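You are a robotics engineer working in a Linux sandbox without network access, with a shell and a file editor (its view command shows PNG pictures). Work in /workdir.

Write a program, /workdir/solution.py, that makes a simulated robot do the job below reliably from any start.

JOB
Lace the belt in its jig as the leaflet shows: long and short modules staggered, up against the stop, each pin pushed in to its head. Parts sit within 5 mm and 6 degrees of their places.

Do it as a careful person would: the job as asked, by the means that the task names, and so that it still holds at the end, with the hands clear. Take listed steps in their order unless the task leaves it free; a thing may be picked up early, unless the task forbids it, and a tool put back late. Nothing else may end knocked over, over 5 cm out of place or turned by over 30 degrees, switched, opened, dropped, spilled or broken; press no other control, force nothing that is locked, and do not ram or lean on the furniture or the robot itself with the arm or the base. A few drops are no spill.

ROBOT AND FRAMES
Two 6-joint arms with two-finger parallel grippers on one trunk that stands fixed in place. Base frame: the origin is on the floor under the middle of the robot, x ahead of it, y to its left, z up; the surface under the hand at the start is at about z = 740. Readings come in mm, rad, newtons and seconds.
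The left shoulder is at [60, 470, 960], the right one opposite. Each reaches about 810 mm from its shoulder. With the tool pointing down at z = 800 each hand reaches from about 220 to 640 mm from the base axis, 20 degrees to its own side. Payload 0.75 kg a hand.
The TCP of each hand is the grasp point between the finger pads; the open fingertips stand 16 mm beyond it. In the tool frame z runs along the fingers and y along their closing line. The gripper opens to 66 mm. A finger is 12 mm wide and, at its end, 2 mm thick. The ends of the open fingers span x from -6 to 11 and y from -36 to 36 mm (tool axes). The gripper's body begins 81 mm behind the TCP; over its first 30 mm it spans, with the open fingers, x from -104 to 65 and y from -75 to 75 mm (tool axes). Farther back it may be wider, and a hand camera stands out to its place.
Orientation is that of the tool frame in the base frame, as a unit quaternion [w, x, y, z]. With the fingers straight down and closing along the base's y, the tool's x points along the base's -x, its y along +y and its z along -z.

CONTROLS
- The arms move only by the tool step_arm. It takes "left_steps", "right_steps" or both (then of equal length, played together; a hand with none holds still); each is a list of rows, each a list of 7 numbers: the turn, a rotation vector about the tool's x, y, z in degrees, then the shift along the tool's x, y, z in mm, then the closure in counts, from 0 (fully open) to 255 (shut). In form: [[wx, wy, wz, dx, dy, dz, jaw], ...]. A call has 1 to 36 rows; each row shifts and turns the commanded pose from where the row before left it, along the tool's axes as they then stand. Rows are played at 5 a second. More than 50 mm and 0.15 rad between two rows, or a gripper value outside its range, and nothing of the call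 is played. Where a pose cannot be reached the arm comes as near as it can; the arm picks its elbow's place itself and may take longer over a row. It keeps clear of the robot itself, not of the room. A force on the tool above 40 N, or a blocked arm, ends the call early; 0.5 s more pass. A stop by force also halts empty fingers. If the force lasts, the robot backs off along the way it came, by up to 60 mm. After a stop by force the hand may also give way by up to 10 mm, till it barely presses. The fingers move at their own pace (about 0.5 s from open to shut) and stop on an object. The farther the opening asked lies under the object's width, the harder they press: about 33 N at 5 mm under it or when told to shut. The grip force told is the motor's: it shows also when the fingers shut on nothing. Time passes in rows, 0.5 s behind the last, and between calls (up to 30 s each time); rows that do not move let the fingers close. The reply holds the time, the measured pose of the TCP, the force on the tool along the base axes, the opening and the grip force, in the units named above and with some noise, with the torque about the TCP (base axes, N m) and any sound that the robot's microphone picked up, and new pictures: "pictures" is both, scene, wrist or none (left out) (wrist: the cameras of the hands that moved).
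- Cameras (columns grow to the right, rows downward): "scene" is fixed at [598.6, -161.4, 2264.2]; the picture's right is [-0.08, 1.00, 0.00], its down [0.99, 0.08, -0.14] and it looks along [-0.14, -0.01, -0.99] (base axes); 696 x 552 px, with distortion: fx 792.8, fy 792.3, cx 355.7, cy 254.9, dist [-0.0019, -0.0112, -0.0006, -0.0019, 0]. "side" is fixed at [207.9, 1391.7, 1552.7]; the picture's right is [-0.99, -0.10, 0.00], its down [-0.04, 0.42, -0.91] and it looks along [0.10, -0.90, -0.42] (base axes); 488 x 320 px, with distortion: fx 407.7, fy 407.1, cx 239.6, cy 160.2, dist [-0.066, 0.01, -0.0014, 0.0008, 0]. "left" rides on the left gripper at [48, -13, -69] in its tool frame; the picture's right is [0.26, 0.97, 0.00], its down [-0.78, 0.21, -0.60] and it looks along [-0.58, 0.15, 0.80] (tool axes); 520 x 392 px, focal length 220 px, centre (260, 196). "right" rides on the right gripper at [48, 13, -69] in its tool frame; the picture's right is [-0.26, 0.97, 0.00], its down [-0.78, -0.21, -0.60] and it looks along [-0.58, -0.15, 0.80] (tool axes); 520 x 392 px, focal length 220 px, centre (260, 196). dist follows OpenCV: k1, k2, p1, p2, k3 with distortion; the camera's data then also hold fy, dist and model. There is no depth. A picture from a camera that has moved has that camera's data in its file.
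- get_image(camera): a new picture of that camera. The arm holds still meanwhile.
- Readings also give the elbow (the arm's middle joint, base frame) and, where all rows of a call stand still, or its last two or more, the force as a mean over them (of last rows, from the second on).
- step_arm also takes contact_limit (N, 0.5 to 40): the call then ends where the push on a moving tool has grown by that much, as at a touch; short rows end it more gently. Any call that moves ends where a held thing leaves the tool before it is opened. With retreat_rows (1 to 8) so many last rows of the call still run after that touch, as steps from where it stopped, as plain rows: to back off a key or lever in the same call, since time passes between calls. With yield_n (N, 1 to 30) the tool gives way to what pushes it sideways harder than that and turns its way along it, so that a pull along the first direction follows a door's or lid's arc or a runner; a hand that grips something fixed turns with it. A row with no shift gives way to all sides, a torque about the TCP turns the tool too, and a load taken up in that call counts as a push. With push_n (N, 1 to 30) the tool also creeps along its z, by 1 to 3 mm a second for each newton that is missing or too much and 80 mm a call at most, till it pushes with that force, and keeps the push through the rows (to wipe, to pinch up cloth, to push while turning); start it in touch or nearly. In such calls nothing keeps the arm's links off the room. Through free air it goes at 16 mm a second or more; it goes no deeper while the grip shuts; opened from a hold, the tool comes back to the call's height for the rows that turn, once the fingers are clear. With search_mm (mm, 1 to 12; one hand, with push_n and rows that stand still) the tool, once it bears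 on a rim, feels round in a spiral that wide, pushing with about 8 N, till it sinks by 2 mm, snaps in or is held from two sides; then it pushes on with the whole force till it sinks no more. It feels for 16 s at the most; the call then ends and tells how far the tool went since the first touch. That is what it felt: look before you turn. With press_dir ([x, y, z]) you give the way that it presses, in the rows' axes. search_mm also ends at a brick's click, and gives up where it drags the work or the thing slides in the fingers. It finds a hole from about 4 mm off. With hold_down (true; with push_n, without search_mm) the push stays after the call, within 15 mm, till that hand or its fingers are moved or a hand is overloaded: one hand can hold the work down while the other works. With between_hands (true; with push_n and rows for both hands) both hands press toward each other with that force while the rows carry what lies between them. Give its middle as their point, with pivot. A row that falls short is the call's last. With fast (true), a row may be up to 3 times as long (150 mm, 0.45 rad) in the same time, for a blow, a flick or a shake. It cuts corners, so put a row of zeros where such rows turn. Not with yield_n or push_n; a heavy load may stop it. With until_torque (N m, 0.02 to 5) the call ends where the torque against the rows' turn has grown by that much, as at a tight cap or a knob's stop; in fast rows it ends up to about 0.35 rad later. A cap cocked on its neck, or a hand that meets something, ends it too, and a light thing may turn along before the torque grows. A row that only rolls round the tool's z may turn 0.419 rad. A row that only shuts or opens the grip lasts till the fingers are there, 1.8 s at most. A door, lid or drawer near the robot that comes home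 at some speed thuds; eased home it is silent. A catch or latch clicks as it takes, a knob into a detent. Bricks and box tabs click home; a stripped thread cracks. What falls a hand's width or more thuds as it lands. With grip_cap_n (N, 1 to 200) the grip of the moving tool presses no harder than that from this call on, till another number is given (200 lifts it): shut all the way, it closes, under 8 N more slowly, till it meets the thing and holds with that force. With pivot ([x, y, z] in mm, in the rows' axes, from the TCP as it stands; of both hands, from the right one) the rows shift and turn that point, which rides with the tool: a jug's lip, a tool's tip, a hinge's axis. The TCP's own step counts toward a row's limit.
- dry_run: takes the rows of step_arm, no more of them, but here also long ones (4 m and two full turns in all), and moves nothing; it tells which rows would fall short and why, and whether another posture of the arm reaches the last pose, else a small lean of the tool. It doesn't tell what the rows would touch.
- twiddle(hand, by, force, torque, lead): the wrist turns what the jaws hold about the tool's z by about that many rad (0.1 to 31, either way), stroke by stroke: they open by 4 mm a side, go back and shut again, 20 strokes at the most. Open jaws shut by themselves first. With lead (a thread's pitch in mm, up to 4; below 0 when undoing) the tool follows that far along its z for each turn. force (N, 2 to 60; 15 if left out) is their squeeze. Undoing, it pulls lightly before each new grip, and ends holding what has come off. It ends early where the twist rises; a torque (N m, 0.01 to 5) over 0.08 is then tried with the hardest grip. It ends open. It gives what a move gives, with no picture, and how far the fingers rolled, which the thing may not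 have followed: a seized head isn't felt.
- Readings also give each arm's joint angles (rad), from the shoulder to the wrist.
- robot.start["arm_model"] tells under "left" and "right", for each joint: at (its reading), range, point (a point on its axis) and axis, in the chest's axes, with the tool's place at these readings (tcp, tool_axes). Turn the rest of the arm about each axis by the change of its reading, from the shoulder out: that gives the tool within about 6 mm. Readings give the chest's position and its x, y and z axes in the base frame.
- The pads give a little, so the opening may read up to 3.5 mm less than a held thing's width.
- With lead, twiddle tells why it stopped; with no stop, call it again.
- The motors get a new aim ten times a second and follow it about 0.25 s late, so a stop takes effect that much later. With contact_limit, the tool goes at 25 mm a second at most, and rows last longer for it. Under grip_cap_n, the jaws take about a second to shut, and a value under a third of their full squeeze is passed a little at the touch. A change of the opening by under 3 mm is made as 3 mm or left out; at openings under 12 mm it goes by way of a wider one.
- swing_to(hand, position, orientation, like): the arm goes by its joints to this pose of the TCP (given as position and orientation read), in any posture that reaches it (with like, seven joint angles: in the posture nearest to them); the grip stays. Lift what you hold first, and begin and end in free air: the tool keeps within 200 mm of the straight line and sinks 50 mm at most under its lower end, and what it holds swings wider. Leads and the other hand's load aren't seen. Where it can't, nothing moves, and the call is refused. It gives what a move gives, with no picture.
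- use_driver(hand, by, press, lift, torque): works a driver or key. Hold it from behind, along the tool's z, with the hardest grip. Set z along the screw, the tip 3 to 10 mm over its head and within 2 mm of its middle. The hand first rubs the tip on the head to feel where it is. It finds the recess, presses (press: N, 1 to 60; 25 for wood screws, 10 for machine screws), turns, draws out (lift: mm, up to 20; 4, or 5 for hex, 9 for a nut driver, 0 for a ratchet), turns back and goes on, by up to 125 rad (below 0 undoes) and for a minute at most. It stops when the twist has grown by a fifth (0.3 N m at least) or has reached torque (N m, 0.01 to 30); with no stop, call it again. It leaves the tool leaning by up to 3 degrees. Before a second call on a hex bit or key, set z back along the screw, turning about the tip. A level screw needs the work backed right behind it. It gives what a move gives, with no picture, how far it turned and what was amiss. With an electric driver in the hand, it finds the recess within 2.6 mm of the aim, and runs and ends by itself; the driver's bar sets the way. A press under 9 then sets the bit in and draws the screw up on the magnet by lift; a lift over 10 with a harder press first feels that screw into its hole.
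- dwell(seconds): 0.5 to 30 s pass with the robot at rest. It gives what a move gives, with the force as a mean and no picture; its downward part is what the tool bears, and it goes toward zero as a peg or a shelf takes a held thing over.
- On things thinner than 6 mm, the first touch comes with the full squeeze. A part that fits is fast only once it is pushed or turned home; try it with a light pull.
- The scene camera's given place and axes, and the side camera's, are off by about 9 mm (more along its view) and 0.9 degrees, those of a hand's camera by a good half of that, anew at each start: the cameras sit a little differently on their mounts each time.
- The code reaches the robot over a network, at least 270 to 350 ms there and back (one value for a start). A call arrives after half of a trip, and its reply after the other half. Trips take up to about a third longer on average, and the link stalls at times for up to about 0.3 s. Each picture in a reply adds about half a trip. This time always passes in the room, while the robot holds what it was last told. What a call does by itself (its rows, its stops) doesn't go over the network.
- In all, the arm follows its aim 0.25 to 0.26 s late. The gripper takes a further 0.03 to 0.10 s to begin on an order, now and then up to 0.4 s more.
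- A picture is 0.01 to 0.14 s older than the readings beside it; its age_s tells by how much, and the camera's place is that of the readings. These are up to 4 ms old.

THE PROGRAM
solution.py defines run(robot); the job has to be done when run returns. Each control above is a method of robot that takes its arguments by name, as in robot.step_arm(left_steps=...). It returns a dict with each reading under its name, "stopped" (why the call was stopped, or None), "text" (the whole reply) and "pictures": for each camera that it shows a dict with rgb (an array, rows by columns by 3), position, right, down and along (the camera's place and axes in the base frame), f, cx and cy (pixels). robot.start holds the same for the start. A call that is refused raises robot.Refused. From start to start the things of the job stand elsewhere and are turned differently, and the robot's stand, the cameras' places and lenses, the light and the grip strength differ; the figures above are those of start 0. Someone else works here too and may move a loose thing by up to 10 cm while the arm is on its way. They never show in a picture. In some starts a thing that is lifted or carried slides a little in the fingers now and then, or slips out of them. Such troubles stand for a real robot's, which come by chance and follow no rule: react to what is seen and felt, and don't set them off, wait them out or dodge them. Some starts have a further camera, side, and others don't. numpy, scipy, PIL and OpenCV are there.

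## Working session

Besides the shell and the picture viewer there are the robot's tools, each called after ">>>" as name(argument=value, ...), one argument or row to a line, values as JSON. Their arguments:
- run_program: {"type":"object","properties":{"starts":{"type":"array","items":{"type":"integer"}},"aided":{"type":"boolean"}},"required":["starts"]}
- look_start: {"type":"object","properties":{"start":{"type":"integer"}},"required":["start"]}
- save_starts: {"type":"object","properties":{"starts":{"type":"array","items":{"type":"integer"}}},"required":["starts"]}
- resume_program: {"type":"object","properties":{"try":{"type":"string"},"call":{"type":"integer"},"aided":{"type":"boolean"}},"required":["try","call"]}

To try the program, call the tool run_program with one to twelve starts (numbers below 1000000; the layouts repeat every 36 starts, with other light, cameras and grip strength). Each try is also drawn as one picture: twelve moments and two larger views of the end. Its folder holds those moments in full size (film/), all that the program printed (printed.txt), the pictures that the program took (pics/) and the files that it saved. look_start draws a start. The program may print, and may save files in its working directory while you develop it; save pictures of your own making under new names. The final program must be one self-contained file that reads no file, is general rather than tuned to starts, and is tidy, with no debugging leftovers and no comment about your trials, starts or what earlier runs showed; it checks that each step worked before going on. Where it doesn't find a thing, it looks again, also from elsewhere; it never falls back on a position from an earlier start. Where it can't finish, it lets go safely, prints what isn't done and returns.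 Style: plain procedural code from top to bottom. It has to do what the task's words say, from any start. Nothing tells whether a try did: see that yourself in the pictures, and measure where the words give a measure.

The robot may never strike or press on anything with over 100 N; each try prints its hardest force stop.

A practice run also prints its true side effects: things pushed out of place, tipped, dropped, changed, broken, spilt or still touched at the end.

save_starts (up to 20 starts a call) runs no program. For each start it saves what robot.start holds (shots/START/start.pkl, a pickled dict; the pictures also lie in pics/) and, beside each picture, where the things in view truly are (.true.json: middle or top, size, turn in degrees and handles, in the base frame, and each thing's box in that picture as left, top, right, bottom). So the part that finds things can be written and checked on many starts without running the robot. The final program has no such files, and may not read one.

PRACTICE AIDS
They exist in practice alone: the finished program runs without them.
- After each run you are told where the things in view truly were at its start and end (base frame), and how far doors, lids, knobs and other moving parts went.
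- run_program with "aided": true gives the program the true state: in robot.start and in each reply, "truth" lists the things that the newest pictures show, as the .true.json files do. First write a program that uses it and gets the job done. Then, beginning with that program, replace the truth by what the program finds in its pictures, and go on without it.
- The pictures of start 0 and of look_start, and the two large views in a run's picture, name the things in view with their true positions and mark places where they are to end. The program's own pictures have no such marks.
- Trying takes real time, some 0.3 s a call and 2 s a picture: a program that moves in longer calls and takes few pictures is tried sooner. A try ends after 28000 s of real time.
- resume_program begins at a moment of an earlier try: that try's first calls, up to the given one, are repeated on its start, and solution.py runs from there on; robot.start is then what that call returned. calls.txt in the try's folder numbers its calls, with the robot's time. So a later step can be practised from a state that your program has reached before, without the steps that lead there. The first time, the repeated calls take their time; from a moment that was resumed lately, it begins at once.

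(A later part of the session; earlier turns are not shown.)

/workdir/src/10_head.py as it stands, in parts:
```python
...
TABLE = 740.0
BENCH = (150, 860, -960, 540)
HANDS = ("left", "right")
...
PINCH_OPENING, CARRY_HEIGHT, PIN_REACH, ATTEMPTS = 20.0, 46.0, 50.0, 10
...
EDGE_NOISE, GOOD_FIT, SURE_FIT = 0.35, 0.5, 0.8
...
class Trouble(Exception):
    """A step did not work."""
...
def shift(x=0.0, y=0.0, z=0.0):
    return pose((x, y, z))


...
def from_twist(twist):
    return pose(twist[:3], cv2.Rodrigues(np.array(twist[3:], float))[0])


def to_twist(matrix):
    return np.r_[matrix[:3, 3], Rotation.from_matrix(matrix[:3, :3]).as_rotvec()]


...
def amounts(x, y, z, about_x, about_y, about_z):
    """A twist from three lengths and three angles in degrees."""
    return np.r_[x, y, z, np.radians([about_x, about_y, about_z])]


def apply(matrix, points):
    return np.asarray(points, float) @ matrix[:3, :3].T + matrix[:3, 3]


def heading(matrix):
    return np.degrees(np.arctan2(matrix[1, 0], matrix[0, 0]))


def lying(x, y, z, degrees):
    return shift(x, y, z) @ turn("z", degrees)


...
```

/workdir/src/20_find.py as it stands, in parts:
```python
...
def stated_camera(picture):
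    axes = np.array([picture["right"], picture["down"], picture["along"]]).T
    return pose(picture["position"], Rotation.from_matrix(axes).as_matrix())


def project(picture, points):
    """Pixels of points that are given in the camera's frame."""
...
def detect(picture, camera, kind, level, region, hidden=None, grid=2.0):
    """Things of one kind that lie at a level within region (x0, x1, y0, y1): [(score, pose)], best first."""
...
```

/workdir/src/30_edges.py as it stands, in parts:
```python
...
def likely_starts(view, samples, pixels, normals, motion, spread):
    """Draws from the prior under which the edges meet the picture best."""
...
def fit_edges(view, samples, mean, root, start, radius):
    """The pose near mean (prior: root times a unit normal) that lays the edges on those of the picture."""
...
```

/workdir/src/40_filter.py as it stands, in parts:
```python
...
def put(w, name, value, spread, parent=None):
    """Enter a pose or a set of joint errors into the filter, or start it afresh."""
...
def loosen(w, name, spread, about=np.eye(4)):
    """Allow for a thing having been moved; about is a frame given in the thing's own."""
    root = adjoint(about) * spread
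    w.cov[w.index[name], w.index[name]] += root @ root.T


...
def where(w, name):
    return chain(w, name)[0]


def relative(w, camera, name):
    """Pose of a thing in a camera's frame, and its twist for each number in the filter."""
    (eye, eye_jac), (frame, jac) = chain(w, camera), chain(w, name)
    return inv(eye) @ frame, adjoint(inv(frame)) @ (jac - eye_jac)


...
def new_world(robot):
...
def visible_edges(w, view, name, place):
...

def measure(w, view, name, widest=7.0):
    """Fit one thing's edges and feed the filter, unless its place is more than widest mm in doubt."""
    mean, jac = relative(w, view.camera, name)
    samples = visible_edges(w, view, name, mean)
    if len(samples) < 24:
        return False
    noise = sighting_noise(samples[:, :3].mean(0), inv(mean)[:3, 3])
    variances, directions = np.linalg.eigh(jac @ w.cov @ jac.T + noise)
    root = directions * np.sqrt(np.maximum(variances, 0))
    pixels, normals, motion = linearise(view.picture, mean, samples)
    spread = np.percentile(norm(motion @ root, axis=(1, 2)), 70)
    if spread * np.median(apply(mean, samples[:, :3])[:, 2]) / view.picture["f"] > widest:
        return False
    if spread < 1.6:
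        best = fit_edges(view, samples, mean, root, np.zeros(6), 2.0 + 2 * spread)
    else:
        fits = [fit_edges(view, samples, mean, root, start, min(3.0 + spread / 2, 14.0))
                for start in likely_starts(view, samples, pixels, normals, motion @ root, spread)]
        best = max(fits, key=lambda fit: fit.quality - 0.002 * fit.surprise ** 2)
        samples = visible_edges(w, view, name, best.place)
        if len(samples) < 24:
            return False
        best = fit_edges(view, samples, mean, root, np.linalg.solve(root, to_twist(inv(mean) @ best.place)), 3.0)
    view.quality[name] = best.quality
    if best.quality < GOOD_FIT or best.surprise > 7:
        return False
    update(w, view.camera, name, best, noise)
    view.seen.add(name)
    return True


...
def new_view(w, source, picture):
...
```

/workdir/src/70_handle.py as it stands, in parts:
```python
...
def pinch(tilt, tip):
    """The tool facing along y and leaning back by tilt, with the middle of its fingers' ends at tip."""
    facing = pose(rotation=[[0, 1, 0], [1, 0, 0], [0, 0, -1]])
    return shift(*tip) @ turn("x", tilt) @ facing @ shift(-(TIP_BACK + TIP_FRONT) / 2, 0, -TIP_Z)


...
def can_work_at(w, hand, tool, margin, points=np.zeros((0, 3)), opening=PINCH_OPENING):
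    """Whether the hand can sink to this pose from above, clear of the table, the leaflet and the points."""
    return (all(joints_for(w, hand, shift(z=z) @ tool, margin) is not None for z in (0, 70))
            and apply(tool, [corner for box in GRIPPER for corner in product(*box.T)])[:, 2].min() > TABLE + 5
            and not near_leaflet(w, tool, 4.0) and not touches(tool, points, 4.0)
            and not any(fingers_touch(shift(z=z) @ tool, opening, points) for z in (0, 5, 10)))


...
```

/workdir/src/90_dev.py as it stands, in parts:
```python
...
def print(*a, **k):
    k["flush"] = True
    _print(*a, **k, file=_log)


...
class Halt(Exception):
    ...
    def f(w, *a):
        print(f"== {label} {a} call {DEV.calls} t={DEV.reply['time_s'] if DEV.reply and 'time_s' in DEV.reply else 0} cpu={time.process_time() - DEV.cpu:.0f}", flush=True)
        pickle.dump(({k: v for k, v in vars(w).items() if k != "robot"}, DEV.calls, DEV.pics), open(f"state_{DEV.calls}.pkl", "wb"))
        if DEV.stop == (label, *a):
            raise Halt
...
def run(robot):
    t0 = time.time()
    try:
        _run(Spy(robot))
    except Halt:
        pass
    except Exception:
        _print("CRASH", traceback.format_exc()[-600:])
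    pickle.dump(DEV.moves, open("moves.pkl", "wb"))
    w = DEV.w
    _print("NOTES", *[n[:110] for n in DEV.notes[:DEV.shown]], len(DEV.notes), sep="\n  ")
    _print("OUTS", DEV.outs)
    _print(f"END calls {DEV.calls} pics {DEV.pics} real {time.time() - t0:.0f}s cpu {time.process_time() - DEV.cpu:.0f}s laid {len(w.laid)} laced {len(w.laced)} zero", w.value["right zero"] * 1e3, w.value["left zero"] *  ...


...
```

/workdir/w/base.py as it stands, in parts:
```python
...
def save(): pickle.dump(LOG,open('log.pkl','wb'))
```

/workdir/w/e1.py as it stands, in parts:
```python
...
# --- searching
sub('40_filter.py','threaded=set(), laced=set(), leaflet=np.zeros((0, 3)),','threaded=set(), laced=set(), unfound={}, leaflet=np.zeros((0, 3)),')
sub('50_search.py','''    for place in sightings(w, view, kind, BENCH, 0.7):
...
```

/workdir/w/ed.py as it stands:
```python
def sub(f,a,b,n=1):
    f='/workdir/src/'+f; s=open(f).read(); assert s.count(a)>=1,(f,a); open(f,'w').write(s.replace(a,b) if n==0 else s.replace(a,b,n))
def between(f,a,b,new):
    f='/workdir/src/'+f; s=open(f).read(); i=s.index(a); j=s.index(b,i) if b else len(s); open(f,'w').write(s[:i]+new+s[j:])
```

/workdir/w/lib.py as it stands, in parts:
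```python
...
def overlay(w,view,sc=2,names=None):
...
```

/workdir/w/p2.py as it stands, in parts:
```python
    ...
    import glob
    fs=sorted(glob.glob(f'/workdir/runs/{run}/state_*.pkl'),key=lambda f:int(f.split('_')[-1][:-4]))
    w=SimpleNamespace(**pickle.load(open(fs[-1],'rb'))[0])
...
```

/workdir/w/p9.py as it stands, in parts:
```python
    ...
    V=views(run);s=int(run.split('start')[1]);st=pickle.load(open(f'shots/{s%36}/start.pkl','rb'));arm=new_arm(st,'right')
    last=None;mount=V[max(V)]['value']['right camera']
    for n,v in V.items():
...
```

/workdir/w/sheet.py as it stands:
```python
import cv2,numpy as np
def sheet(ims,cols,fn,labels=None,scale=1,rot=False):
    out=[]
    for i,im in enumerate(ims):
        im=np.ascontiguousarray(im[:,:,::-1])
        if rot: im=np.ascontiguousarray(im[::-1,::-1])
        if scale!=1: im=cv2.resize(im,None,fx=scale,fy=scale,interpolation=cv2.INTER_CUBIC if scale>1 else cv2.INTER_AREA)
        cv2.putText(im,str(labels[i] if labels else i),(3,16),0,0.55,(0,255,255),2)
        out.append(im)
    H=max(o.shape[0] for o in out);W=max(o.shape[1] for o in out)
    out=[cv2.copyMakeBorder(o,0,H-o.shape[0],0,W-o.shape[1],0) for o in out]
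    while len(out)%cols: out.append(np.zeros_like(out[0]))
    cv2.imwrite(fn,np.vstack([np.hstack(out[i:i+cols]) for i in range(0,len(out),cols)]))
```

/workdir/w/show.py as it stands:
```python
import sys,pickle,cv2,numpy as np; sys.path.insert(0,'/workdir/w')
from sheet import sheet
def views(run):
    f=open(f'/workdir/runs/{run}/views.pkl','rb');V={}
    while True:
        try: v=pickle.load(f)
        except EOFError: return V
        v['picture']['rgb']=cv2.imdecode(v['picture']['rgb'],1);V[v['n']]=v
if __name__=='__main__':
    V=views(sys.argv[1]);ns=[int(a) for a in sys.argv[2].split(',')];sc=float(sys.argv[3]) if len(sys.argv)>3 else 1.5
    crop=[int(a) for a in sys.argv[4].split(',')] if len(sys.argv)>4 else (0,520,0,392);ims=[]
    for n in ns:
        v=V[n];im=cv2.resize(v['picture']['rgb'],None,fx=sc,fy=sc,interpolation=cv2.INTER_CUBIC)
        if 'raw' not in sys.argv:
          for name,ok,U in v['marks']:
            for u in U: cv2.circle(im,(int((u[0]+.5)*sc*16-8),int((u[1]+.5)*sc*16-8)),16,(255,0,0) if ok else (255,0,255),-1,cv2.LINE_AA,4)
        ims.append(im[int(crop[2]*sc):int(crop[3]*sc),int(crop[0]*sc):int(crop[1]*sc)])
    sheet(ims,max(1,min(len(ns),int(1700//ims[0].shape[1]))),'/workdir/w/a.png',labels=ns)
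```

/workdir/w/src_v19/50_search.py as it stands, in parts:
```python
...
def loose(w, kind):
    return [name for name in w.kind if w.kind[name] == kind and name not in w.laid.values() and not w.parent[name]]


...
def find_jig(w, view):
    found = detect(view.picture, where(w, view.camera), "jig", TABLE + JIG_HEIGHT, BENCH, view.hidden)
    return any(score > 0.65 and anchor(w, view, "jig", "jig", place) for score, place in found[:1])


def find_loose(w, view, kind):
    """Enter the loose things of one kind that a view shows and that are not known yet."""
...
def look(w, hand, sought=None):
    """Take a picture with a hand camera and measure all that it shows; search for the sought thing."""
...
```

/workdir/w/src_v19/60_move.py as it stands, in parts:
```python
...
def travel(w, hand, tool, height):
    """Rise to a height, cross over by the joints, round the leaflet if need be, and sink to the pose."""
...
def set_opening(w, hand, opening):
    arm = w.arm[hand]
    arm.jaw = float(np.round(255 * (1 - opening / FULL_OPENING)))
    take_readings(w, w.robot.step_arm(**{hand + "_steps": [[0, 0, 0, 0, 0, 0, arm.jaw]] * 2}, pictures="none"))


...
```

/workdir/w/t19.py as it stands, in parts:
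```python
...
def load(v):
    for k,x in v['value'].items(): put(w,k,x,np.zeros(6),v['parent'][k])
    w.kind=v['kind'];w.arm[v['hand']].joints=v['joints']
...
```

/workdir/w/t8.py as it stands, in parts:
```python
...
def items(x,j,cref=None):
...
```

```bash
cd /workdir && cut -c1-210 runs/028_start110/log.txt | head -75
```

```text
  search ('long', 'short', 'pin') missing [0, 0, 0] {'long 1': [430.0, 72.0], 'long 2': [315.0, 230.0], 'long 3': [286.0, 3.0], 'long 4': [591.0, -15.0], 'long 5': [626.0, 242.0], 'short 1': [426.0, 264.0], 'sh
  look 1 c10 r get_bearings/get_bearings  o=65.9 | jig=63 s4!5
  look 2 c12 r get_bearings/get_bearings  o=65.9 | jig=72
  look 3 c15 r get_bearings/get_bearings  o=65.9 | jig=66 s4!0
== lay (0, 0) call 19 t=0 cpu=23
  take right long 3 [ 297.7    7.8  740. ] -94 half 180 tip [  6.2 -21.3   3.5] tilt 10 close 0
  spot long 3 True [247.4   9.9 740.   -0.   -0.  -94.2]
  look 4 c24 r locate/approach long 3 at [ 247.4    9.9  740. ] -94.2 slope 0.0 o=20.2 | l3=100 jig!15 s4!0 s3!48
Mishap: long 3 lies otherwise than expected.
== lay (0, 0) call 24 t=0 cpu=25
  take right long 3 [ 247.4    9.9  740. ] -94 half 180 tip [  6.2 -21.3   3.5] tilt 10 close 0
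  look 5 c28 r locate/approach long 3 at [ 246.8    9.7  740. ] -93.9 slope 0.0 o=20.2 | l3=100 s4!0
  look 6 c30 r locate/approach long 3 at [ 246.2    9.9  740. ] -94.0 slope 0.0 o=20.2 | l3=99 s4!0
  look 7 c32 r locate/approach long 3 at [ 246.2   10.   740. ] -94.0 slope 0.0 o=20.2 | l3=98 s4!0
  look 8 c39 r check_load/take long 3 in jig [-111.6 -338.6   24.6   -0.5   -0.1  176.9] hand [21.3 -6.3 21.4] o=10.6 | l3=96
  look 9 c42 r check_load/slide_in long 3 in jig [ 59.1 -74.7  26.6  -0.4  -0.6  -0.5] hand [21.4 -6.3 21.4] o=10.6 | l3=96 jig=66
  look 10 c44 r check_load/slide_in long 3 in jig [ 49.8 -44.   11.9   0.8  -0.3   0. ] hand [20.7 -6.1 19.5] o=10.6 | l3=96 jig!37
  !! call 45 step_arm stopped: stopped in row 12 (right hand): the force on the tool passed its limit at 40 N (the readings are from after the stop); the commanded pose is now the measured one
Mishap: the right arm was stopped (stopped in row 12 (right hand): the force on the tool passed its limit at 40 N (the readings are from after the stop); the commanded pose is now the measured one).
== lay (0, 0) call 48 t=152.1 cpu=26
  take right long 3 [ 543.4 -152.9  758. ] -90 half 0 tip [  6.2 -21.3   3.5] tilt 10 close 0
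  spot long 3 False [ 543.4 -152.9  758.    -0.    -0.   -90.4]
  look 11 c52 r locate/approach long 3 at [ 543.4 -152.9  758. ] -90.4 slope 0.0 o=19.5 | l3!38 jig!42
Mishap: long 3 is not where it was.
== lay (0, 0) call 52 t=0 cpu=28
  search ['long'] missing [0] {'long 1': [324.0, 233.0], 'long 2': [442.0, 79.0], 'long 3': [634.0, 251.0], 'long 4': [606.0, -5.0], 'long 5': [631.0, -149.0]}
  take left long 2 [ 442.4   78.9  740. ] -86 half 0 tip [  6.2 -21.3   3.5] tilt 10 close 0
  spot long 2 True [420.4  92.9 740.    0.   -0.  -83.1]
  look 12 c62 l locate/approach long 2 at [ 418.6   94.1  740. ] -84.1 slope -0.0 o=20.2 | jig=93 l2=100 s3=99
Mishap: long 2 lies otherwise than expected.
== lay (0, 0) call 62 t=0 cpu=35
  take left long 2 [ 418.6   94.1  740. ] -84 half 0 tip [  6.2 -21.3   3.5] tilt 10 close 0
  look 13 c66 l locate/approach long 2 at [ 414.4   93.6  740. ] -83.6 slope 0.0 o=20.2 | l2=100 jig=96 s3=98 s4=100
  look 14 c68 l locate/approach long 2 at [ 414.3   93.6  740. ] -83.6 slope 0.0 o=20.2 | l2=100 s3=100
  look 15 c70 l locate/approach long 2 at [ 414.2   93.7  740. ] -83.6 slope 0.0 o=20.2 | l2=99
  look 16 c76 l check_load/take long 2 in jig [-180.6 -145.2   25.7   -0.1   -0.2    4.2] hand [20.1 -6.2 24.3] o=10.5 | l2=100 s3=100 s4=100
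  look 17 c78 l check_load/bring_near long 2 in jig [-130.7 -180.9    3.5    0.1    0.3   87.6] hand [20.2 -6.2 24.3] o=10.5 | l2=100 s3=100 l4=76
  look 18 c82 l locate/release long 2 at [ 379.9   39.2  740. ] 0.2 slope 0.0 o=19.5 | l2=99 jig=97 s4=100 s3=100 l4=86
  take right long 2 [ 379.9   39.2  740. ] 0 half 0 tip [  6.2 -21.3   3.5] tilt 10 close 0
  spot long 2 True [328.2  36.4 740.   -0.   -0.    0.5]
  look 19 c89 r locate/approach long 2 at [ 328.2   36.4  740. ] 0.5 slope 0.0 o=19.5 | l2=100 jig=68 s4!0 s3!22
Mishap: long 2 lies otherwise than expected.
== lay (0, 0) call 89 t=0 cpu=40
  take right long 2 [ 328.2   36.4  740. ] 0 half 0 tip [  6.2 -21.3   3.5] tilt 10 close 0
  look 20 c93 r locate/approach long 2 at [ 328.   36.  740.] 0.5 slope 0.0 o=19.5 | l2=100 jig!41
  look 21 c95 r locate/approach long 2 at [ 327.9   36.   740. ] 0.5 slope 0.0 o=19.5 | l2=100 jig!38
  look 22 c97 r locate/approach long 2 at [ 327.9   36.   740. ] 0.5 slope 0.0 o=19.5 | l2=98 jig!47 s4!25
  look 23 c102 r check_load/take long 2 in jig [-125.8 -233.    26.1    0.1   -0.    88.2] hand [20.  -6.3 23.5] o=10.5 | l2=99
  look 24 c105 r check_load/slide_in long 2 in jig [ 58.6 -74.1  25.5  -2.9   0.   -0.5] hand [19.3 -6.2 24.7] o=10.5 | l2=98 jig=60
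  look 25 c107 r check_load/slide_in long 2 in jig [ 49.  -42.7  11.8   0.1  -0.2   0.2] hand [18.9 -6.2 24.7] o=10.5 | l2=89 jig!31
Mishap: long 2 does not slide into its place.
== lay (0, 0) call 118 t=332.7 cpu=40
  take right long 2 [ 525.6 -130.5  758. ] -87 half 0 tip [  6.2 -21.3   3.5] tilt 10 close 0
  spot long 2 True [ 537.4 -129.1  763.2  -21.9   20.9  -85.7]
  look 26 c122 r locate/approach long 2 at [ 537.4 -129.1  763.2] -87.5 slope 0.1 o=19.7 | l2=90 jig!43 s3!20 l4!19
Mishap: long 2 lies otherwise than expected.
== lay (0, 0) call 122 t=0 cpu=42
  take right long 2 [ 537.4 -129.1  763.2] -88 half 0 tip [  6.2 -21.1   4.5] tilt 28 close 0
  look 27 c127 r locate/approach long 2 at [ 538.6 -128.5  763.2] -87.5 slope 0.1 o=19.7 | l2=93 jig!44 l4!20 s3!23
  look 28 c129 r locate/approach long 2 at [ 538.9 -128.4  763.3] -87.5 slope 0.2 o=19.7 | l2=95 jig!33 l5!9 l4!15 s3!38
  look 29 c131 r locate/approach long 2 at [ 538.8 -128.3  763.3] -87.5 slope 0.2 o=19.7 | l2=94 jig!37 l4!3 s3!31
  look 30 c137 r check_load/take long 2 in jig [ 47.6 -28.9  49.8 -26.4  -0.2  -0.3] hand [16.5 -6.1 30.7] o=10.5 | l2=78 jig!40 s3!22
  look 31 c139 r check_load/bring_near long 2 in jig [ -94.  -262.7   16.1   -2.     0.8  -32.4] hand [15.9 -6.2 31.2] o=10.5 | l2=95 s4!24
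  spot long 2 True [ 289.4    7.2  740.    -0.    -0.  -139.6]
  look 32 c143 r locate/release long 2 at [ 289.4    7.2  740. ] -139.6 slope 0.0 o=19.5 | l2=51 s4!11
  take right long 2 [ 289.4    7.2  740. ] -140 half 0 tip [  6.2 -21.3   3.5] tilt 10 close 0
  spot long 2 False [ 289.4    7.2  740.    -0.    -0.  -139.6]
  look 33 c148 r locate/approach long 2 at [ 289.4    7.2  740. ] -139.6 slope 0.0 o=19.5 | l2!44 s4!10
Mishap: long 2 is not where it was.
== lay (0, 0) call 148 t=0 cpu=49
  search ['long'] missing [0] {'long 1': [580.0, 20.0], 'long 2': [597.0, 277.0], 'long 3': [288.0, 245.0], 'long 4': [348.0, 7.0], 'long 5': [612.0, -122.0]}
  take right long 4 [ 347.7    7.   746.8] -142 half 180 tip [  6.2 -21.3   3.5] tilt 10 close 0
  spot long 4 True [ 527.6   16.4  740.    -0.    -0.  -104.9]
  look 34 c156 r locate/approach long 4 at [ 527.6   16.4  740. ] -104.9 slope 0.0 o=19.5 | l4=100 jig=75 s4!7 s3!23 l1!16
Mishap: long 4 lies otherwise than expected.
```

View /workdir/runs/028_start110/film.png

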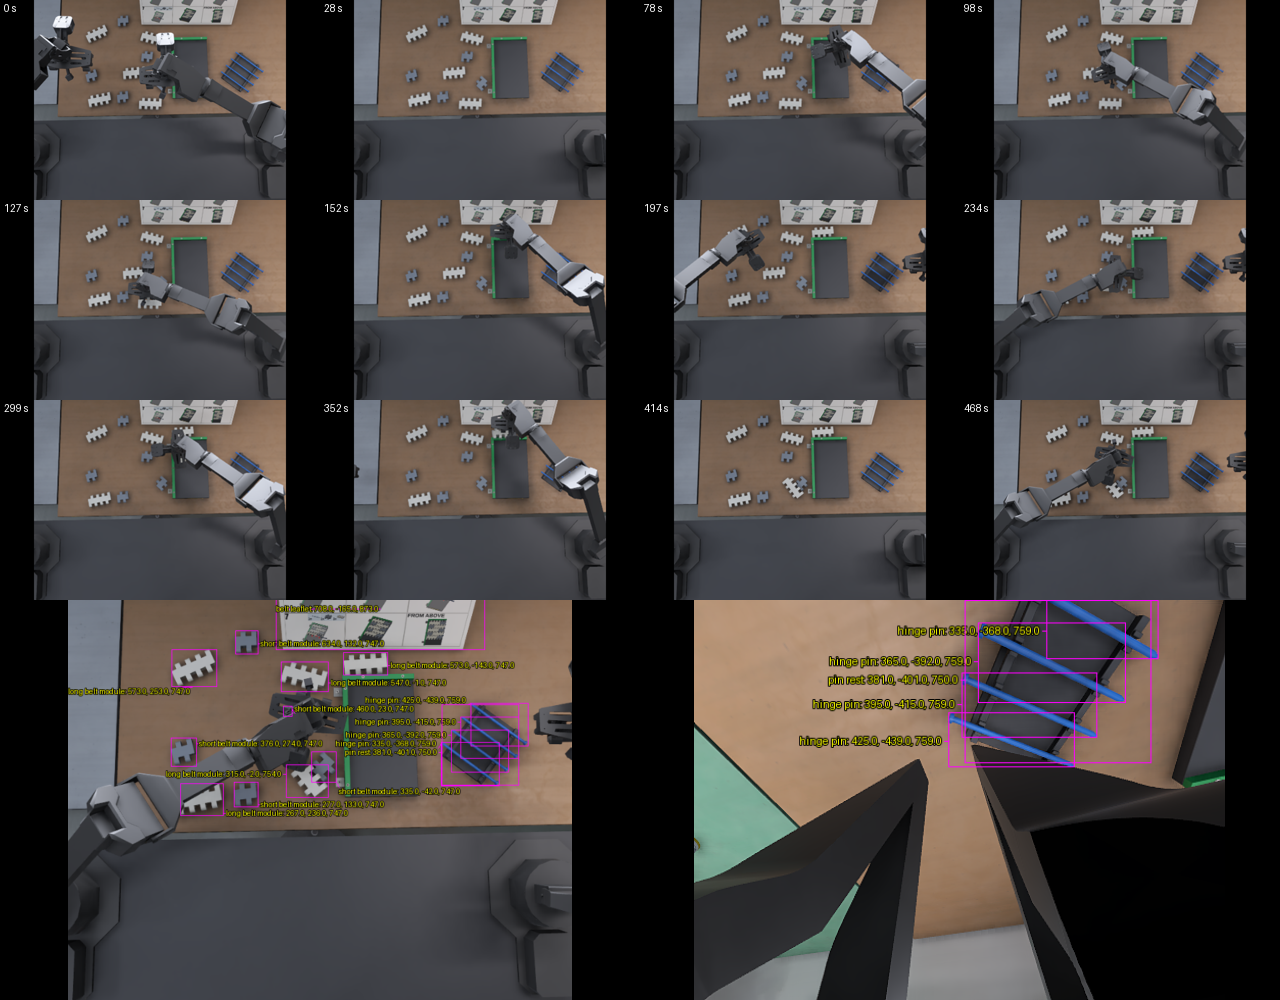

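```bash
cd /workdir && python w/show.py 028_start110 1,2,3 1.05; for r in runs/02[4-8]*/log.txt; do echo $r $(grep "get_bearings" $r | sed 's/.*| //' | cut -c1-8); done
```

```text
runs/024_start14/log.txt jig=86 s jig=100 jig=100
runs/024_start33/log.txt jig=96 jig=100 jig=100
runs/024_start65/log.txt jig=76 jig=74 jig=100
runs/024_start8/log.txt jig=97 jig=100 jig=100
runs/025_start1/log.txt jig=97 s jig=100 jig=100
runs/025_start4/log.txt jig=99 s jig=100 jig=100
runs/026_start1/log.txt jig=98 s jig=100 jig=100
runs/026_start4/log.txt jig=98 s jig=100 jig=100
runs/028_start10/log.txt jig=98 jig=100 jig=99 s
runs/028_start102/log.txt jig=99 s jig=100 jig=100
runs/028_start11/log.txt jig=97 jig=100 jig=100
runs/028_start110/log.txt jig=63 s jig=72 jig=66 s
runs/028_start12/log.txt jig=98 s jig=100 jig=100
runs/028_start6/log.txt jig=74 s jig!99 jig!100 jig=100 jig=100
```

View /workdir/w/a.png

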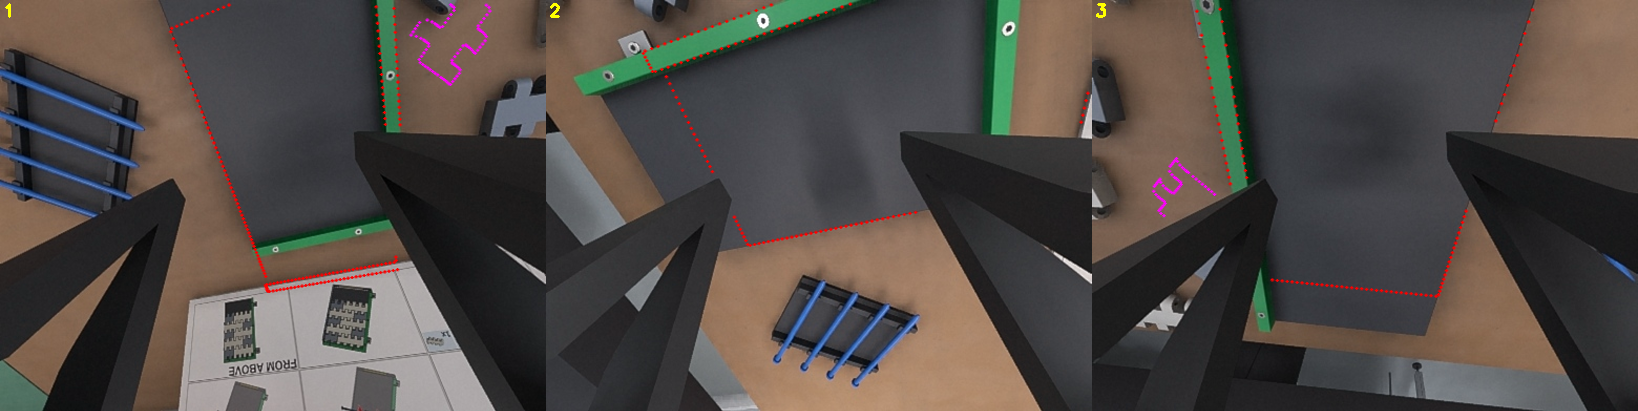

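```bash
cd /workdir && cat w/lib.py w/t35.py; ls runs/028_start110 runs/028_start110/pics | head -40; head -12 runs/028_start110/calls.txt | cut -c1-200
```

```text
import sys,pickle,json,glob,time; sys.path.insert(0,'/workdir/w')
for _f in sorted(glob.glob('/workdir/src/[1-8]*.py')): exec(compile(open(_f).read(),_f,'exec'))
from sheet import sheet
np.set_printoptions(precision=2, suppress=True, linewidth=190)
def overlay(w,view,sc=2,names=None):
    im=view.picture['rgb'].copy()
    cs=cv2.findContours(view.hidden.astype(np.uint8),cv2.RETR_LIST,cv2.CHAIN_APPROX_NONE)[0];cv2.drawContours(im,cs,-1,(255,255,0),1)
    im=cv2.resize(im,None,fx=sc,fy=sc,interpolation=cv2.INTER_CUBIC)
    for n in names or view.quality:
        if n not in w.kind and 'fingers' not in n: continue
        M=relative(w,view.camera,n)[0];E=visible_edges(w,view,n,M)
        for u in project(view.picture,apply(M,E[:,:3])):
            cv2.circle(im,(int((u[0]+.5)*sc*16-8),int((u[1]+.5)*sc*16-8)),16,(255,0,0) if n in view.seen else (255,0,255),-1,cv2.LINE_AA,4)
    return im
exec(open('/workdir/w/lib.py').read())
from show import views
run=sys.argv[1];V=views(run);ims=[]
S=sorted(glob.glob(f'runs/{run}/state_*.pkl'),key=lambda f:int(f.split('_')[-1][:-4]));S=[pickle.load(open(f,'rb')) for f in S]
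_m=measure
def measure(w,view,name,widest=7.0):
    b=where(w,name);r=_m(w,view,name,widest)
    if widest==40: print('    try',b[:3,3],np.degrees(np.arcsin(b[2,:2])),'->',r,round(view.quality.get(name,0),2),where(w,name)[:3,3],np.degrees(np.arcsin(where(w,name)[2,:2])))
    return r
for n in eval(sys.argv[2]):
    v=V[n];w=SimpleNamespace(**pickle.loads(pickle.dumps([x for x in S if x[2]<n][-1][0])))
    w.value,w.kind,w.parent=dict(v['value']),dict(v['kind']),dict(v['parent']);w.arm[v['hand']].joints=v['joints'];w.arm[v['hand']].opening=20
    name=sys.argv[3] if sys.argv[3] in w.kind else [k for k in w.kind if k not in [x for x in S if x[2]<n][-1][0]['kind'] or k=='long 5'][-1]
    put(w,name,w.value[name],amounts(2,2,.1,.1,.1,2));view=new_view(w,v['hand'],v['picture']);t0=time.time()
    r=spot(w,view,name);print(n,name,r,where(w,name)[:3,3],round(heading(where(w,name))),f'{time.time()-t0:.1f}s');ims.append(overlay(w,view,1.2,[name]))
sheet(ims,2,'/workdir/w/a.png')
runs/028_start110:
calls.txt
film
film.png
log.txt
moves.pkl
pics
printed.txt
solution.py
state_118.pkl
state_122.pkl
state_148.pkl
state_156.pkl
state_19.pkl
state_24.pkl
state_48.pkl
state_52.pkl
state_62.pkl
state_89.pkl
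views.pkl

runs/028_start110/pics:
000_left.json
000_left.png
000_right.json
000_right.png
000_scene.json
000_scene.png
000_side.json
000_side.png
010_scene.json
010_scene.png
014_right.json
014_right.png
017_right.json
017_right.png
022_right.json
022_right.png
024_left.json
024_left.png
1 1.0 s swing_to
2 2.1 s swing_to
3 10.2 s step_arm
4 12.1 s step_arm
5 20.2 s step_arm
6 27.6 s step_arm
7 28.0 s get_image
8 58.8 s step_arm
9 63.1 s step_arm
10 63.4 s get_image
11 69.1 s step_arm
12 69.4 s get_image
```

```bash
cd /workdir/w && cat > t40.py <<'E'
# robustness of the first jig fit under the start's uncertainty
exec(open('/workdir/w/lib.py').read())
from show import views
import os
rng=np.random.default_rng(1);res=[];t0=time.time();N=int(sys.argv[1]);scale=float(sys.argv[2])
for run in sys.argv[3:]:
    V=views(run);S=sorted(glob.glob(f'/workdir/runs/{run}/state_*.pkl'),key=lambda f:int(f.split('_')[-1][:-4]))
    st=pickle.load(open(S[min(3,len(S)-1)],'rb'))[0];row=[]
    for n in (1,2,3):
        v=V[n];w=SimpleNamespace(**pickle.loads(pickle.dumps(st)));w.kind={'jig':'jig'};w.laid={};w.arm['right'].joints=v['joints'];w.arm['right'].opening=66;w.arm['right'].held=None
        view=new_view(w,'right',v['picture']);loosen(w,'jig',amounts(3,3,1,.5,.5,.5));measure(w,view,'jig',80);T=relative(w,view.camera,'jig')[0];q0=view.quality['jig'];val=dict(w.value);o=''
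        for k in range(N):
            w.value=dict(val);w.cov=np.zeros_like(w.cov)
            for name,sp in (('jig',amounts(29,29,.05,.05,.05,1.1)),('right zero',np.radians([1.5,1.5,1.5,2.2,2.2,2.2])),('right camera',amounts(1,1,1.5,.5,.5,.5))):
                d=rng.normal(size=6)*sp*scale*(0.8 if 'zero' in name else 1);x=val[name]
                put(w,name,x+d if x.ndim==1 else x@from_twist(d),sp,w.parent[name])
            view=new_view(w,'right',v['picture']);ok=measure(w,view,'jig',80)
            e=norm(apply(inv(T)@relative(w,view.camera,'jig')[0],(75,-130,0))-(75,-130,0));q=view.quality.get('jig',0)
            o+='-' if not ok else '.' if e<6 else 'X';res.append((ok,e,q))
        row.append(f'{q0:.2f} {o}')
    print(run,*row)
r=np.array(res);print('good',((r[:,0]>0)&(r[:,1]<6)).mean(),'rejected',(r[:,0]==0).mean(),'wrong',((r[:,0]>0)&(r[:,1]>=6)).mean(),'wrong q',np.sort(r[(r[:,0]>0)&(r[:,1]>=6),2])[-10:],time.time()-t0)
E
cd /workdir; python w/t40.py 10 1.0 024_start14 024_start65 026_start1 028_start6 028_start10 028_start12
```

```text
024_start14 0.81 .......... 0.99 .........- 1.00 ..........
024_start65 0.93 .........- 0.99 .......... 0.99 ..........
026_start1 0.90 .......... 0.93 ...X--.... 0.96 ..........
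028_start6 0.82 .......... 0.96 .......... 0.99 ..X.......
028_start10 0.95 .......... 0.97 .......... 0.96 .......X..
028_start12 0.93 .......... 0.98 .......... 0.99 ..........
good 0.9611111111111111 rejected 0.022222222222222223 wrong 0.016666666666666666 wrong q [0.5  0.61 0.62] 11.203135013580322
```

```bash
cd /workdir; python w/t40.py 15 1.7 024_start14 024_start65 026_start1 028_start6 028_start10 028_start12; cd w; python - <<'E'
from ed import *
between('40_filter.py','''    if spread < 1.6:''','''    view.quality[name] = best.quality''','''    if spread < 1.6:
        best = fit_edges(view, samples, mean, root, np.zeros(6), 2.0 + 2 * spread)
    else:
        radius = min(3.0 + spread / 2, 14.0)
        starts = likely_starts(view, samples, pixels, normals, motion @ root, spread)
        best = best_fit([fit_edges(view, samples, mean, root, start, radius) for start in starts])
        if lost:
            places = [best.place @ shift(*way) for far in range(-96, 97, 16) for way in ((far, 0), (0, far))]
            best = best_fit([refit(w, view, name, mean, root, place, radius) for place in places])
        best = best and refit(w, view, name, mean, root, best.place, 3.0)
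        if not best:
            return False
''')
sub('40_filter.py','''    if spread * np.median(apply(mean, samples[:, :3])[:, 2]) / view.picture["f"] > widest:
        return False
''','''    doubt = spread * np.median(apply(mean, samples[:, :3])[:, 2]) / view.picture["f"]
    lost = name == "jig" and doubt > 8
    if doubt > widest:
        return False
''')
sub('40_filter.py','''    if best.quality < GOOD_FIT or best.surprise > 7:''','''    if best.quality < (SURE_FIT if lost else GOOD_FIT) or best.surprise > 7:''')
sub('40_filter.py','''def measure(w, view, name, widest=7.0):''','''def refit(w, view, name, mean, root, place, radius):
    """Fit the edges that a thing shows at this place, starting from there; None if it shows too few."""
    samples = visible_edges(w, view, name, place)
    if len(samples) < 24:
        return None
    return fit_edges(view, samples, mean, root, np.linalg.solve(root, to_twist(inv(mean) @ place)), radius)


def best_fit(fits):
    return max(filter(None, fits), key=lambda fit: fit.quality - 0.002 * fit.surprise ** 2, default=None)


def measure(w, view, name, widest=7.0):''')
E
cd ..; python w/t40.py 15 1.7 024_start14 024_start65 026_start1 028_start6 028_start10 028_start12
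```

```text
024_start14 0.81 .XX............ 0.99 .--.-...--..XX. 1.00 ..XX.-...X-XXX.
024_start65 0.93 ............... 0.99 ....XX.......X- 0.99 ...X.X..-......
026_start1 0.90 ...-........... 0.93 .......X...-..- 0.96 ..-....-.-X-...
028_start6 0.82 .....XX.....-.. 0.96 ...-........--. 0.99 ...X.X.........
028_start10 0.95 ...-..---..X... 0.97 .X.-.....-X.-.X 0.96 ...........XX.X
028_start12 0.93 ....-..X....... 0.98 .-....X....--.. 0.99 X-XX.........-.
good 0.7555555555555555 rejected 0.12222222222222222 wrong 0.12222222222222222 wrong q [0.66 0.66 0.66 0.68 0.7  0.7  0.71 0.72 0.81 0.85] 15.065290927886963
024_start14 0.81 .---..-.-..-... 0.99 ..-.X........X. 1.00 ...-.....-.....
024_start65 0.93 ....-.......... 0.99 .............X. 0.99 ...............
026_start1 0.90 ............... 0.93 ..............- 0.96 ..-............
028_start6 0.82 .-....-..-.-..- 0.96 ............-.. 0.99 ...............
028_start10 0.95 ...-...-...-... 0.97 .........-..... 0.96 ...........-...
028_start12 0.93 ............... 0.98 ...........-... 0.99 .-.............
good 0.8962962962962963 rejected 0.09259259259259259 wrong 0.011111111111111112 wrong q [0.82 0.83 0.84] 41.99320578575134
```

```bash
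cd /workdir/w; python - <<'E'
from ed import *
between('80_job.py','''    seen = 0
''','''    for hand in HANDS:
        set_opening(w, hand, PINCH_OPENING)
        measure(w, snapshot''','''    stations = [(80, -150, 140, 180), (60, -170, 100, 90), (70, -130, 70, 20), (70, -190, 70, 40), (90, -200, 120, 130)]
    value, cov, agreeing = dict(w.value), w.cov.copy(), 0
    for enough, station in product((3, 2), stations):
        tool = where(w, "jig") @ lying(*station) @ pinch(10, (0, 0, 0))
        if agreeing < enough and can_work_at(w, "right", tool, 0.05):
            travel(w, "right", tool, TABLE + 150)
            view, agreeing = look(w, "right"), agreeing + 1
            if "jig" not in view.seen or view.quality["jig"] < SURE_FIT:
                w.value, w.cov, agreeing = dict(value), cov.copy(), 0
    if agreeing < 2:
        raise Trouble("the right hand's views of the jig do not agree")
''')
E
cd ..; for s in 102 6 10 12; do echo "-- $s"; grep -B3 "lies otherwise" runs/028_start$s/log.txt | grep -v "^Mis\|^--\|^==" | cut -c1-150 | sed 's/tip \[.*//; s/locate.approach//; s/slope.*o=[0-9.]*//'; done
```

```text
-- 102
  take right long 4 [ 469.1 -214.3  740. ] -91 half 180 
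  spot long 4 True [ 470.3 -189.   740.    -0.    -0.   -91. ]
  look 28 c102 r  long 4 at [ 470.3 -189.   740. ] -91.0  | l4=100 jig=98 s4=87 l2=97 s3=81
  look 29 c106 r  long 4 at [ 470.2 -188.9  740. ] -90.9  | l4=100 jig=94 s4=87 s2=100 l2=94
  spot long 4 True [ 459.2 -112.8  740.    -0.     0.   -93.6]
  look 30 c108 r  long 4 at [ 459.2 -112.8  740. ] -93.6  | l4=100 jig=84 s4=80 l2=67
  take right long 5 [459.8 -19.3 740. ] -90 half 0 
  spot long 5 True [471.5   4.6 740.   -0.   -0.  -87.8]
  look 123 c503 r  long 5 at [ 471.5    4.6  740. ] -87.8  | l5=100
  take left short 1 [ 316.4  132.3  740. ] -71 half 0 
  spot short 1 True [310.1 112.4 740.   -0.   -0.  -73.2]
  look 132 c539 l  short 1 at [ 310.1  112.4  740. ] -73.2  | s1=98
  take right short 1 [ 281.3   97.6  740. ] -60 half 0 
  spot short 1 True [287.8 116.4 740.    0.    0.  -56.9]
  look 139 c564 r  short 1 at [ 287.8  116.4  740. ] -56.9  | s1=94
-- 6
  take right long 3 [ 302.  -151.6  740. ] -92 half 180 
  look 6 c28 r  long 3 at [ 295.8 -137.8  740. ] -93.2  | l3=100 s3=88 jig=86 s5=100
  take right long 5 [ 523.3 -132.3  740. ] -104 half 0 
  spot long 5 True [ 517.4 -156.8  740.    -0.     0.  -104.1]
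  look 51 c194 r  long 5 at [ 517.4 -156.8  740. ] -104.1  | l5=100 jig=92 s1=92
-- 10
  take right long 1 [414.4 -57.3 740. ] -76 half 0 
  spot long 1 True [386.1 -33.8 740.   -0.    0.  -79.2]
  look 44 c154 r  long 1 at [386.1 -33.8 740. ] -79.2  | l1=100 jig=100 s5=100 l3=100 s1=96 l5=87
  take left long 5 [600.8  -7.6 740. ] -91 half 0 
  spot long 5 True [599.4 -30.6 740.    0.   -0.  -90.5]
  look 65 c248 l  long 5 at [599.4 -30.6 740. ] -90.5  | l5=100 jig=100 s3=96 l3=65
  take left long 4 [ 570.7  305.3  740. ] -105 half 0 
  spot long 4 True [ 564.3  281.1  740.    -0.     0.  -105.5]
  look 148 c600 l  long 4 at [ 564.3  281.1  740. ] -105.5  | l4=100 s4=99
-- 12
  look 89 c350 l  long 1 at [ 238.2  123.5  740. ] -90.0  | l1=97
  spot long 1 True [250.2  27.8 740.    0.    0.  -92.5]
  look 90 c352 l  long 1 at [ 250.2   27.8  740. ] -92.5  | l1=97
```

```bash
cd /workdir; cat > w/p12.py <<'E'
# jumps of loose things' estimates between looks, and their errors against the first truth
import sys; sys.path.insert(0,'/workdir/w'); from show import views; import numpy as np
for run in sys.argv[1:]:
    V=views(run);prev=None;print(run, open(f'/workdir/runs/{run}/log.txt').readline()[48:330].replace('.0','').replace("'",''))
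    for n,v in V.items():
        cur={k:v['value'][k][:2,3] for k in v['kind'] if not v['parent'][k]}
        if prev and n>1:
            d={k:cur[k]-prev[k] for k in cur if k in prev};m=np.median(list(d.values()),axis=0)
            for k in d:
                if np.linalg.norm(d[k]-m)>12: print('   look',n,k,prev[k].round(),'->',cur[k].round(),'seen' if any(a==k and b for a,b,_ in v['marks']) else '')
        prev=cur
E
python w/p12.py 028_start10 028_start6 028_start102
```

```text
028_start10  0] {long 1: [363, 108], long 2: [285, 247], long 3: [275, -5], long 4: [567, 287], long 5: [600, -22], short 1: [460, 100], short 2: [442, -27], short 3: [566, 159], short 4: [470, 252], short 5: [255, 127], pin 1: [340
   look 65 long 5 [601.  -8.] -> [599. -31.] seen
   look 148 long 4 [571. 305.] -> [564. 281.] seen
028_start6  0] {long 1: [589, 100], long 2: [452, -65], long 3: [326, -145], long 4: [338, 75], long 5: [554, -136], short 1: [545, -37], short 2: [469, 74], short 3: [360, -21], short 4: [648, -206], short 5: [464, -188], pin 1: [
   look 4 pin 1 [ 443. -616.] -> [ 460. -639.] 
   look 4 pin 2 [ 477. -600.] -> [ 493. -621.] 
   look 4 pin 3 [ 510. -580.] -> [ 525. -600.] 
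   look 4 pin 4 [ 545. -566.] -> [ 560. -585.] 
   look 51 long 5 [ 523. -132.] -> [ 517. -157.] seen
028_start102  0] {long 1: [379, -39], long 2: [253, -168], long 3: [278, 27], long 4: [466, -195], long 5: [575, 71], short 1: [323, 147], short 2: [501, -12], short 3: [359, -199], short 4: [263, -74], short 5: [559, -140], pin 1: [
   look 28 long 4 [ 469. -214.] -> [ 470. -189.] seen
   look 30 long 4 [ 470. -189.] -> [ 459. -113.] seen
   look 123 long 5 [460. -19.] -> [471.   5.] seen
   look 132 short 1 [316. 132.] -> [310. 112.] seen
   look 139 short 1 [281.  98.] -> [288. 116.] seen
```

```bash
cd /workdir; ls runs/028_start10/pics | head -12 | tr '\n' ' '; cat > w/t41.py <<'E'
exec(open('/workdir/w/lib.py').read())
from PIL import Image
run=sys.argv[1];f=sorted(glob.glob(f'runs/{run}/pics/*_scene.png'))[1]
st=pickle.load(open(sorted(glob.glob(f'runs/{run}/state_*.pkl'),key=lambda f:int(f.split('_')[-1][:-4]))[0],'rb'))[0];w=SimpleNamespace(**st)
pic=json.load(open(f'runs/{run}/pics/000_scene.json'));pic['rgb']=np.array(Image.open(f).convert('RGB'));print(f,[k for k in pic])
pic.setdefault('f',pic.get('fx'))
view=new_view(w,'scene',pic)
for s,p in detect(pic,where(w,view.camera),'long',TABLE,BENCH): print(round(s,2),p[:2,3],heading(p))
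print({n:where(w,n)[:2,3] for n in loose(w,'long')})
view.seen=set(w.kind);im=overlay(w,view,4,[n for n in w.kind if 'pin' not in n])
c=project(pic,apply(inv(where(w,view.camera)),np.array([where(w,n)[:3,3] for n in loose(w,'long')])))*4
x0,y0=(c.min(0)-150).astype(int).clip(0);x1,y1=(c.max(0)+150).astype(int)
Image.fromarray(im[y0:y1,x0:x1]).save('w/a.png')
E
python w/t41.py 028_start10
```

```text
000_left.json 000_left.png 000_right.json 000_right.png 000_scene.json 000_scene.png 000_side.json 000_side.png 009_scene.json 009_scene.png 013_right.json 013_right.png runs/028_start10/pics/009_scene.png ['position', 'right', 'down', 'along', 'f', 'cx', 'cy', 'fy', 'dist', 'model', 'age_s', 'rgb']
0.96 [368. 120.] -75.0
0.94 [278.   6.] -165.0
0.94 [566. 276.] -105.00000000000001
0.94 [602. -36.] -89.99999999999999
0.93 [290. 260.] -95.0
0.52 [454. 278.] -35.0
{'long 1': array([368.01, 119.99]), 'long 2': array([289.85, 259.21]), 'long 3': array([279.57,   6.17]), 'long 4': array([571.64, 298.09]), 'long 5': array([604.14, -11.12])}
```

View /workdir/w/a.png

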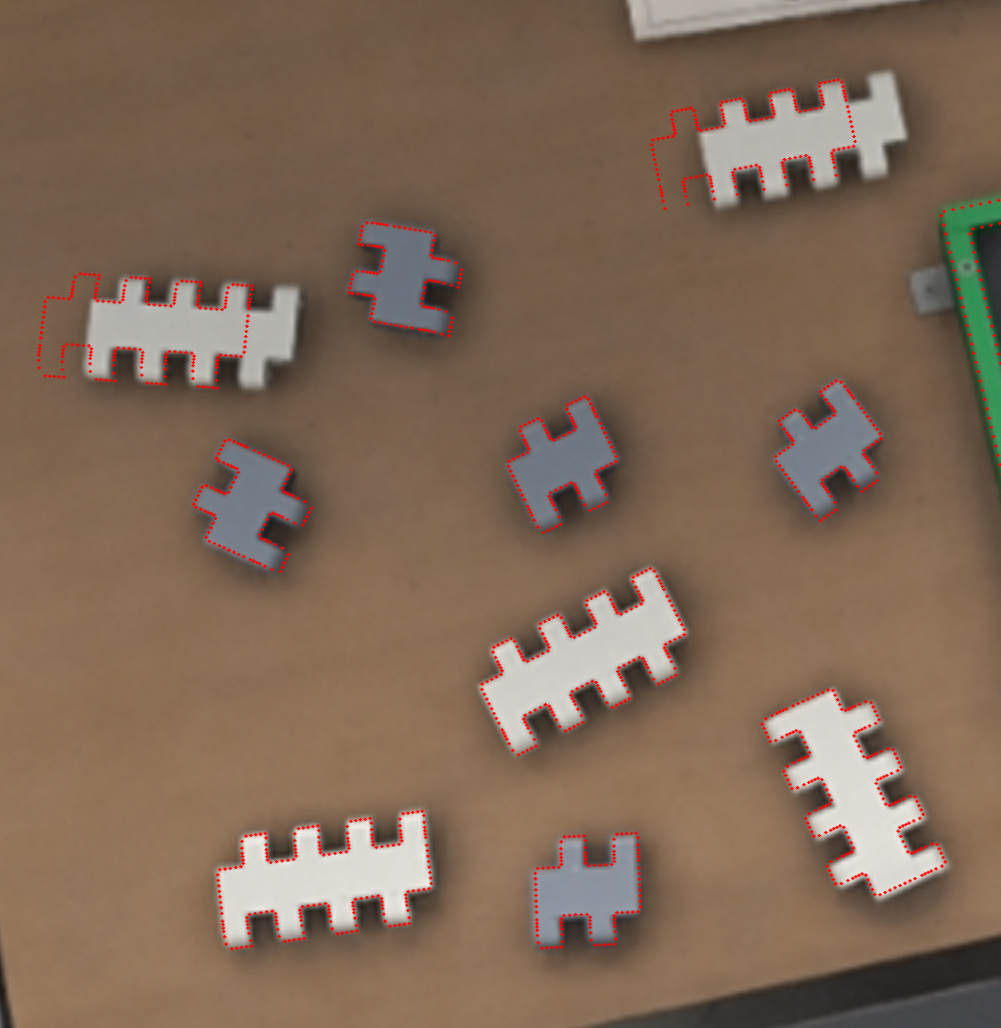

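```bash
cd /workdir; cat > w/t42.py <<'E'
exec(open('/workdir/w/lib.py').read())
from PIL import Image
import os
for run in sys.argv[1:]:
    k=run.split('start')[1];f=sorted(glob.glob(f'runs/{run}/pics/*_scene.png'))[1]
    start=pickle.load(open(f'shots/{k}/start.pkl','rb'));w=new_world(SimpleNamespace(start=start))
    pic=dict(start['pictures']['scene']);pic['rgb']=np.array(Image.open(f).convert('RGB'))
    view=new_view(w,'scene',pic);cam=lambda:apply(where(w,view.camera)@inv(stated_camera(pic)),(450,0,740))-(450,0,740)
    find_jig(w,view);print('jig',cam(),view.quality)
    _a=anchor
    def anchor(w,view,name,kind,place,afresh=True):
        r=_a(w,view,name,kind,place,afresh);print(' ',name,r,round(view.quality[name],2),place[:2,3],r and where(w,name)[:3,3],'cam',cam());return r
    for kind in ('long','short'): find_loose(w,view,kind)
    anchor=_a
E
python w/t42.py 028_start10
```

```text
jig [1.77 1.57 1.13] {'jig': np.float64(0.9895470383275261)}
  long 1 True 0.99 [362. 130.] [362.24 127.73 740.  ] cam [ 2.23 -0.96  1.5 ]
  long 2 True 0.99 [284. 270.] [276.61 264.88 740.  ] cam [-5.99 -3.89  5.5 ]
  long 3 True 0.99 [272.  16.] [269.9   -2.88 740.  ] cam [ -1.95 -18.22   8.48]
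  long 4 True 0.69 [560. 286.] [554.84 282.68 740.  ] cam [ -7.6  -23.46   4.78]
  long 5 True 0.68 [594. -26.] [597.75 -30.49 740.  ] cam [  0.49 -28.29  11.04]
  short 1 True 0.91 [458.  92.] [459.74  92.94 740.  ] cam [  2.19 -27.75  10.98]
  short 2 True 0.91 [440. -36.] [441.85 -31.5  740.  ] cam [  2.94 -24.28  10.15]
  short 3 True 0.9 [564. 152.] [562.15 157.67 740.  ] cam [ -0.83 -22.04   8.04]
  short 4 True 1.0 [468. 246.] [464.51 251.08 740.  ] cam [ -2.2  -21.15   7.41]
  short 5 True 0.9 [252. 120.] [254.73 127.94 740.  ] cam [  3.07 -19.56   6.77]
```

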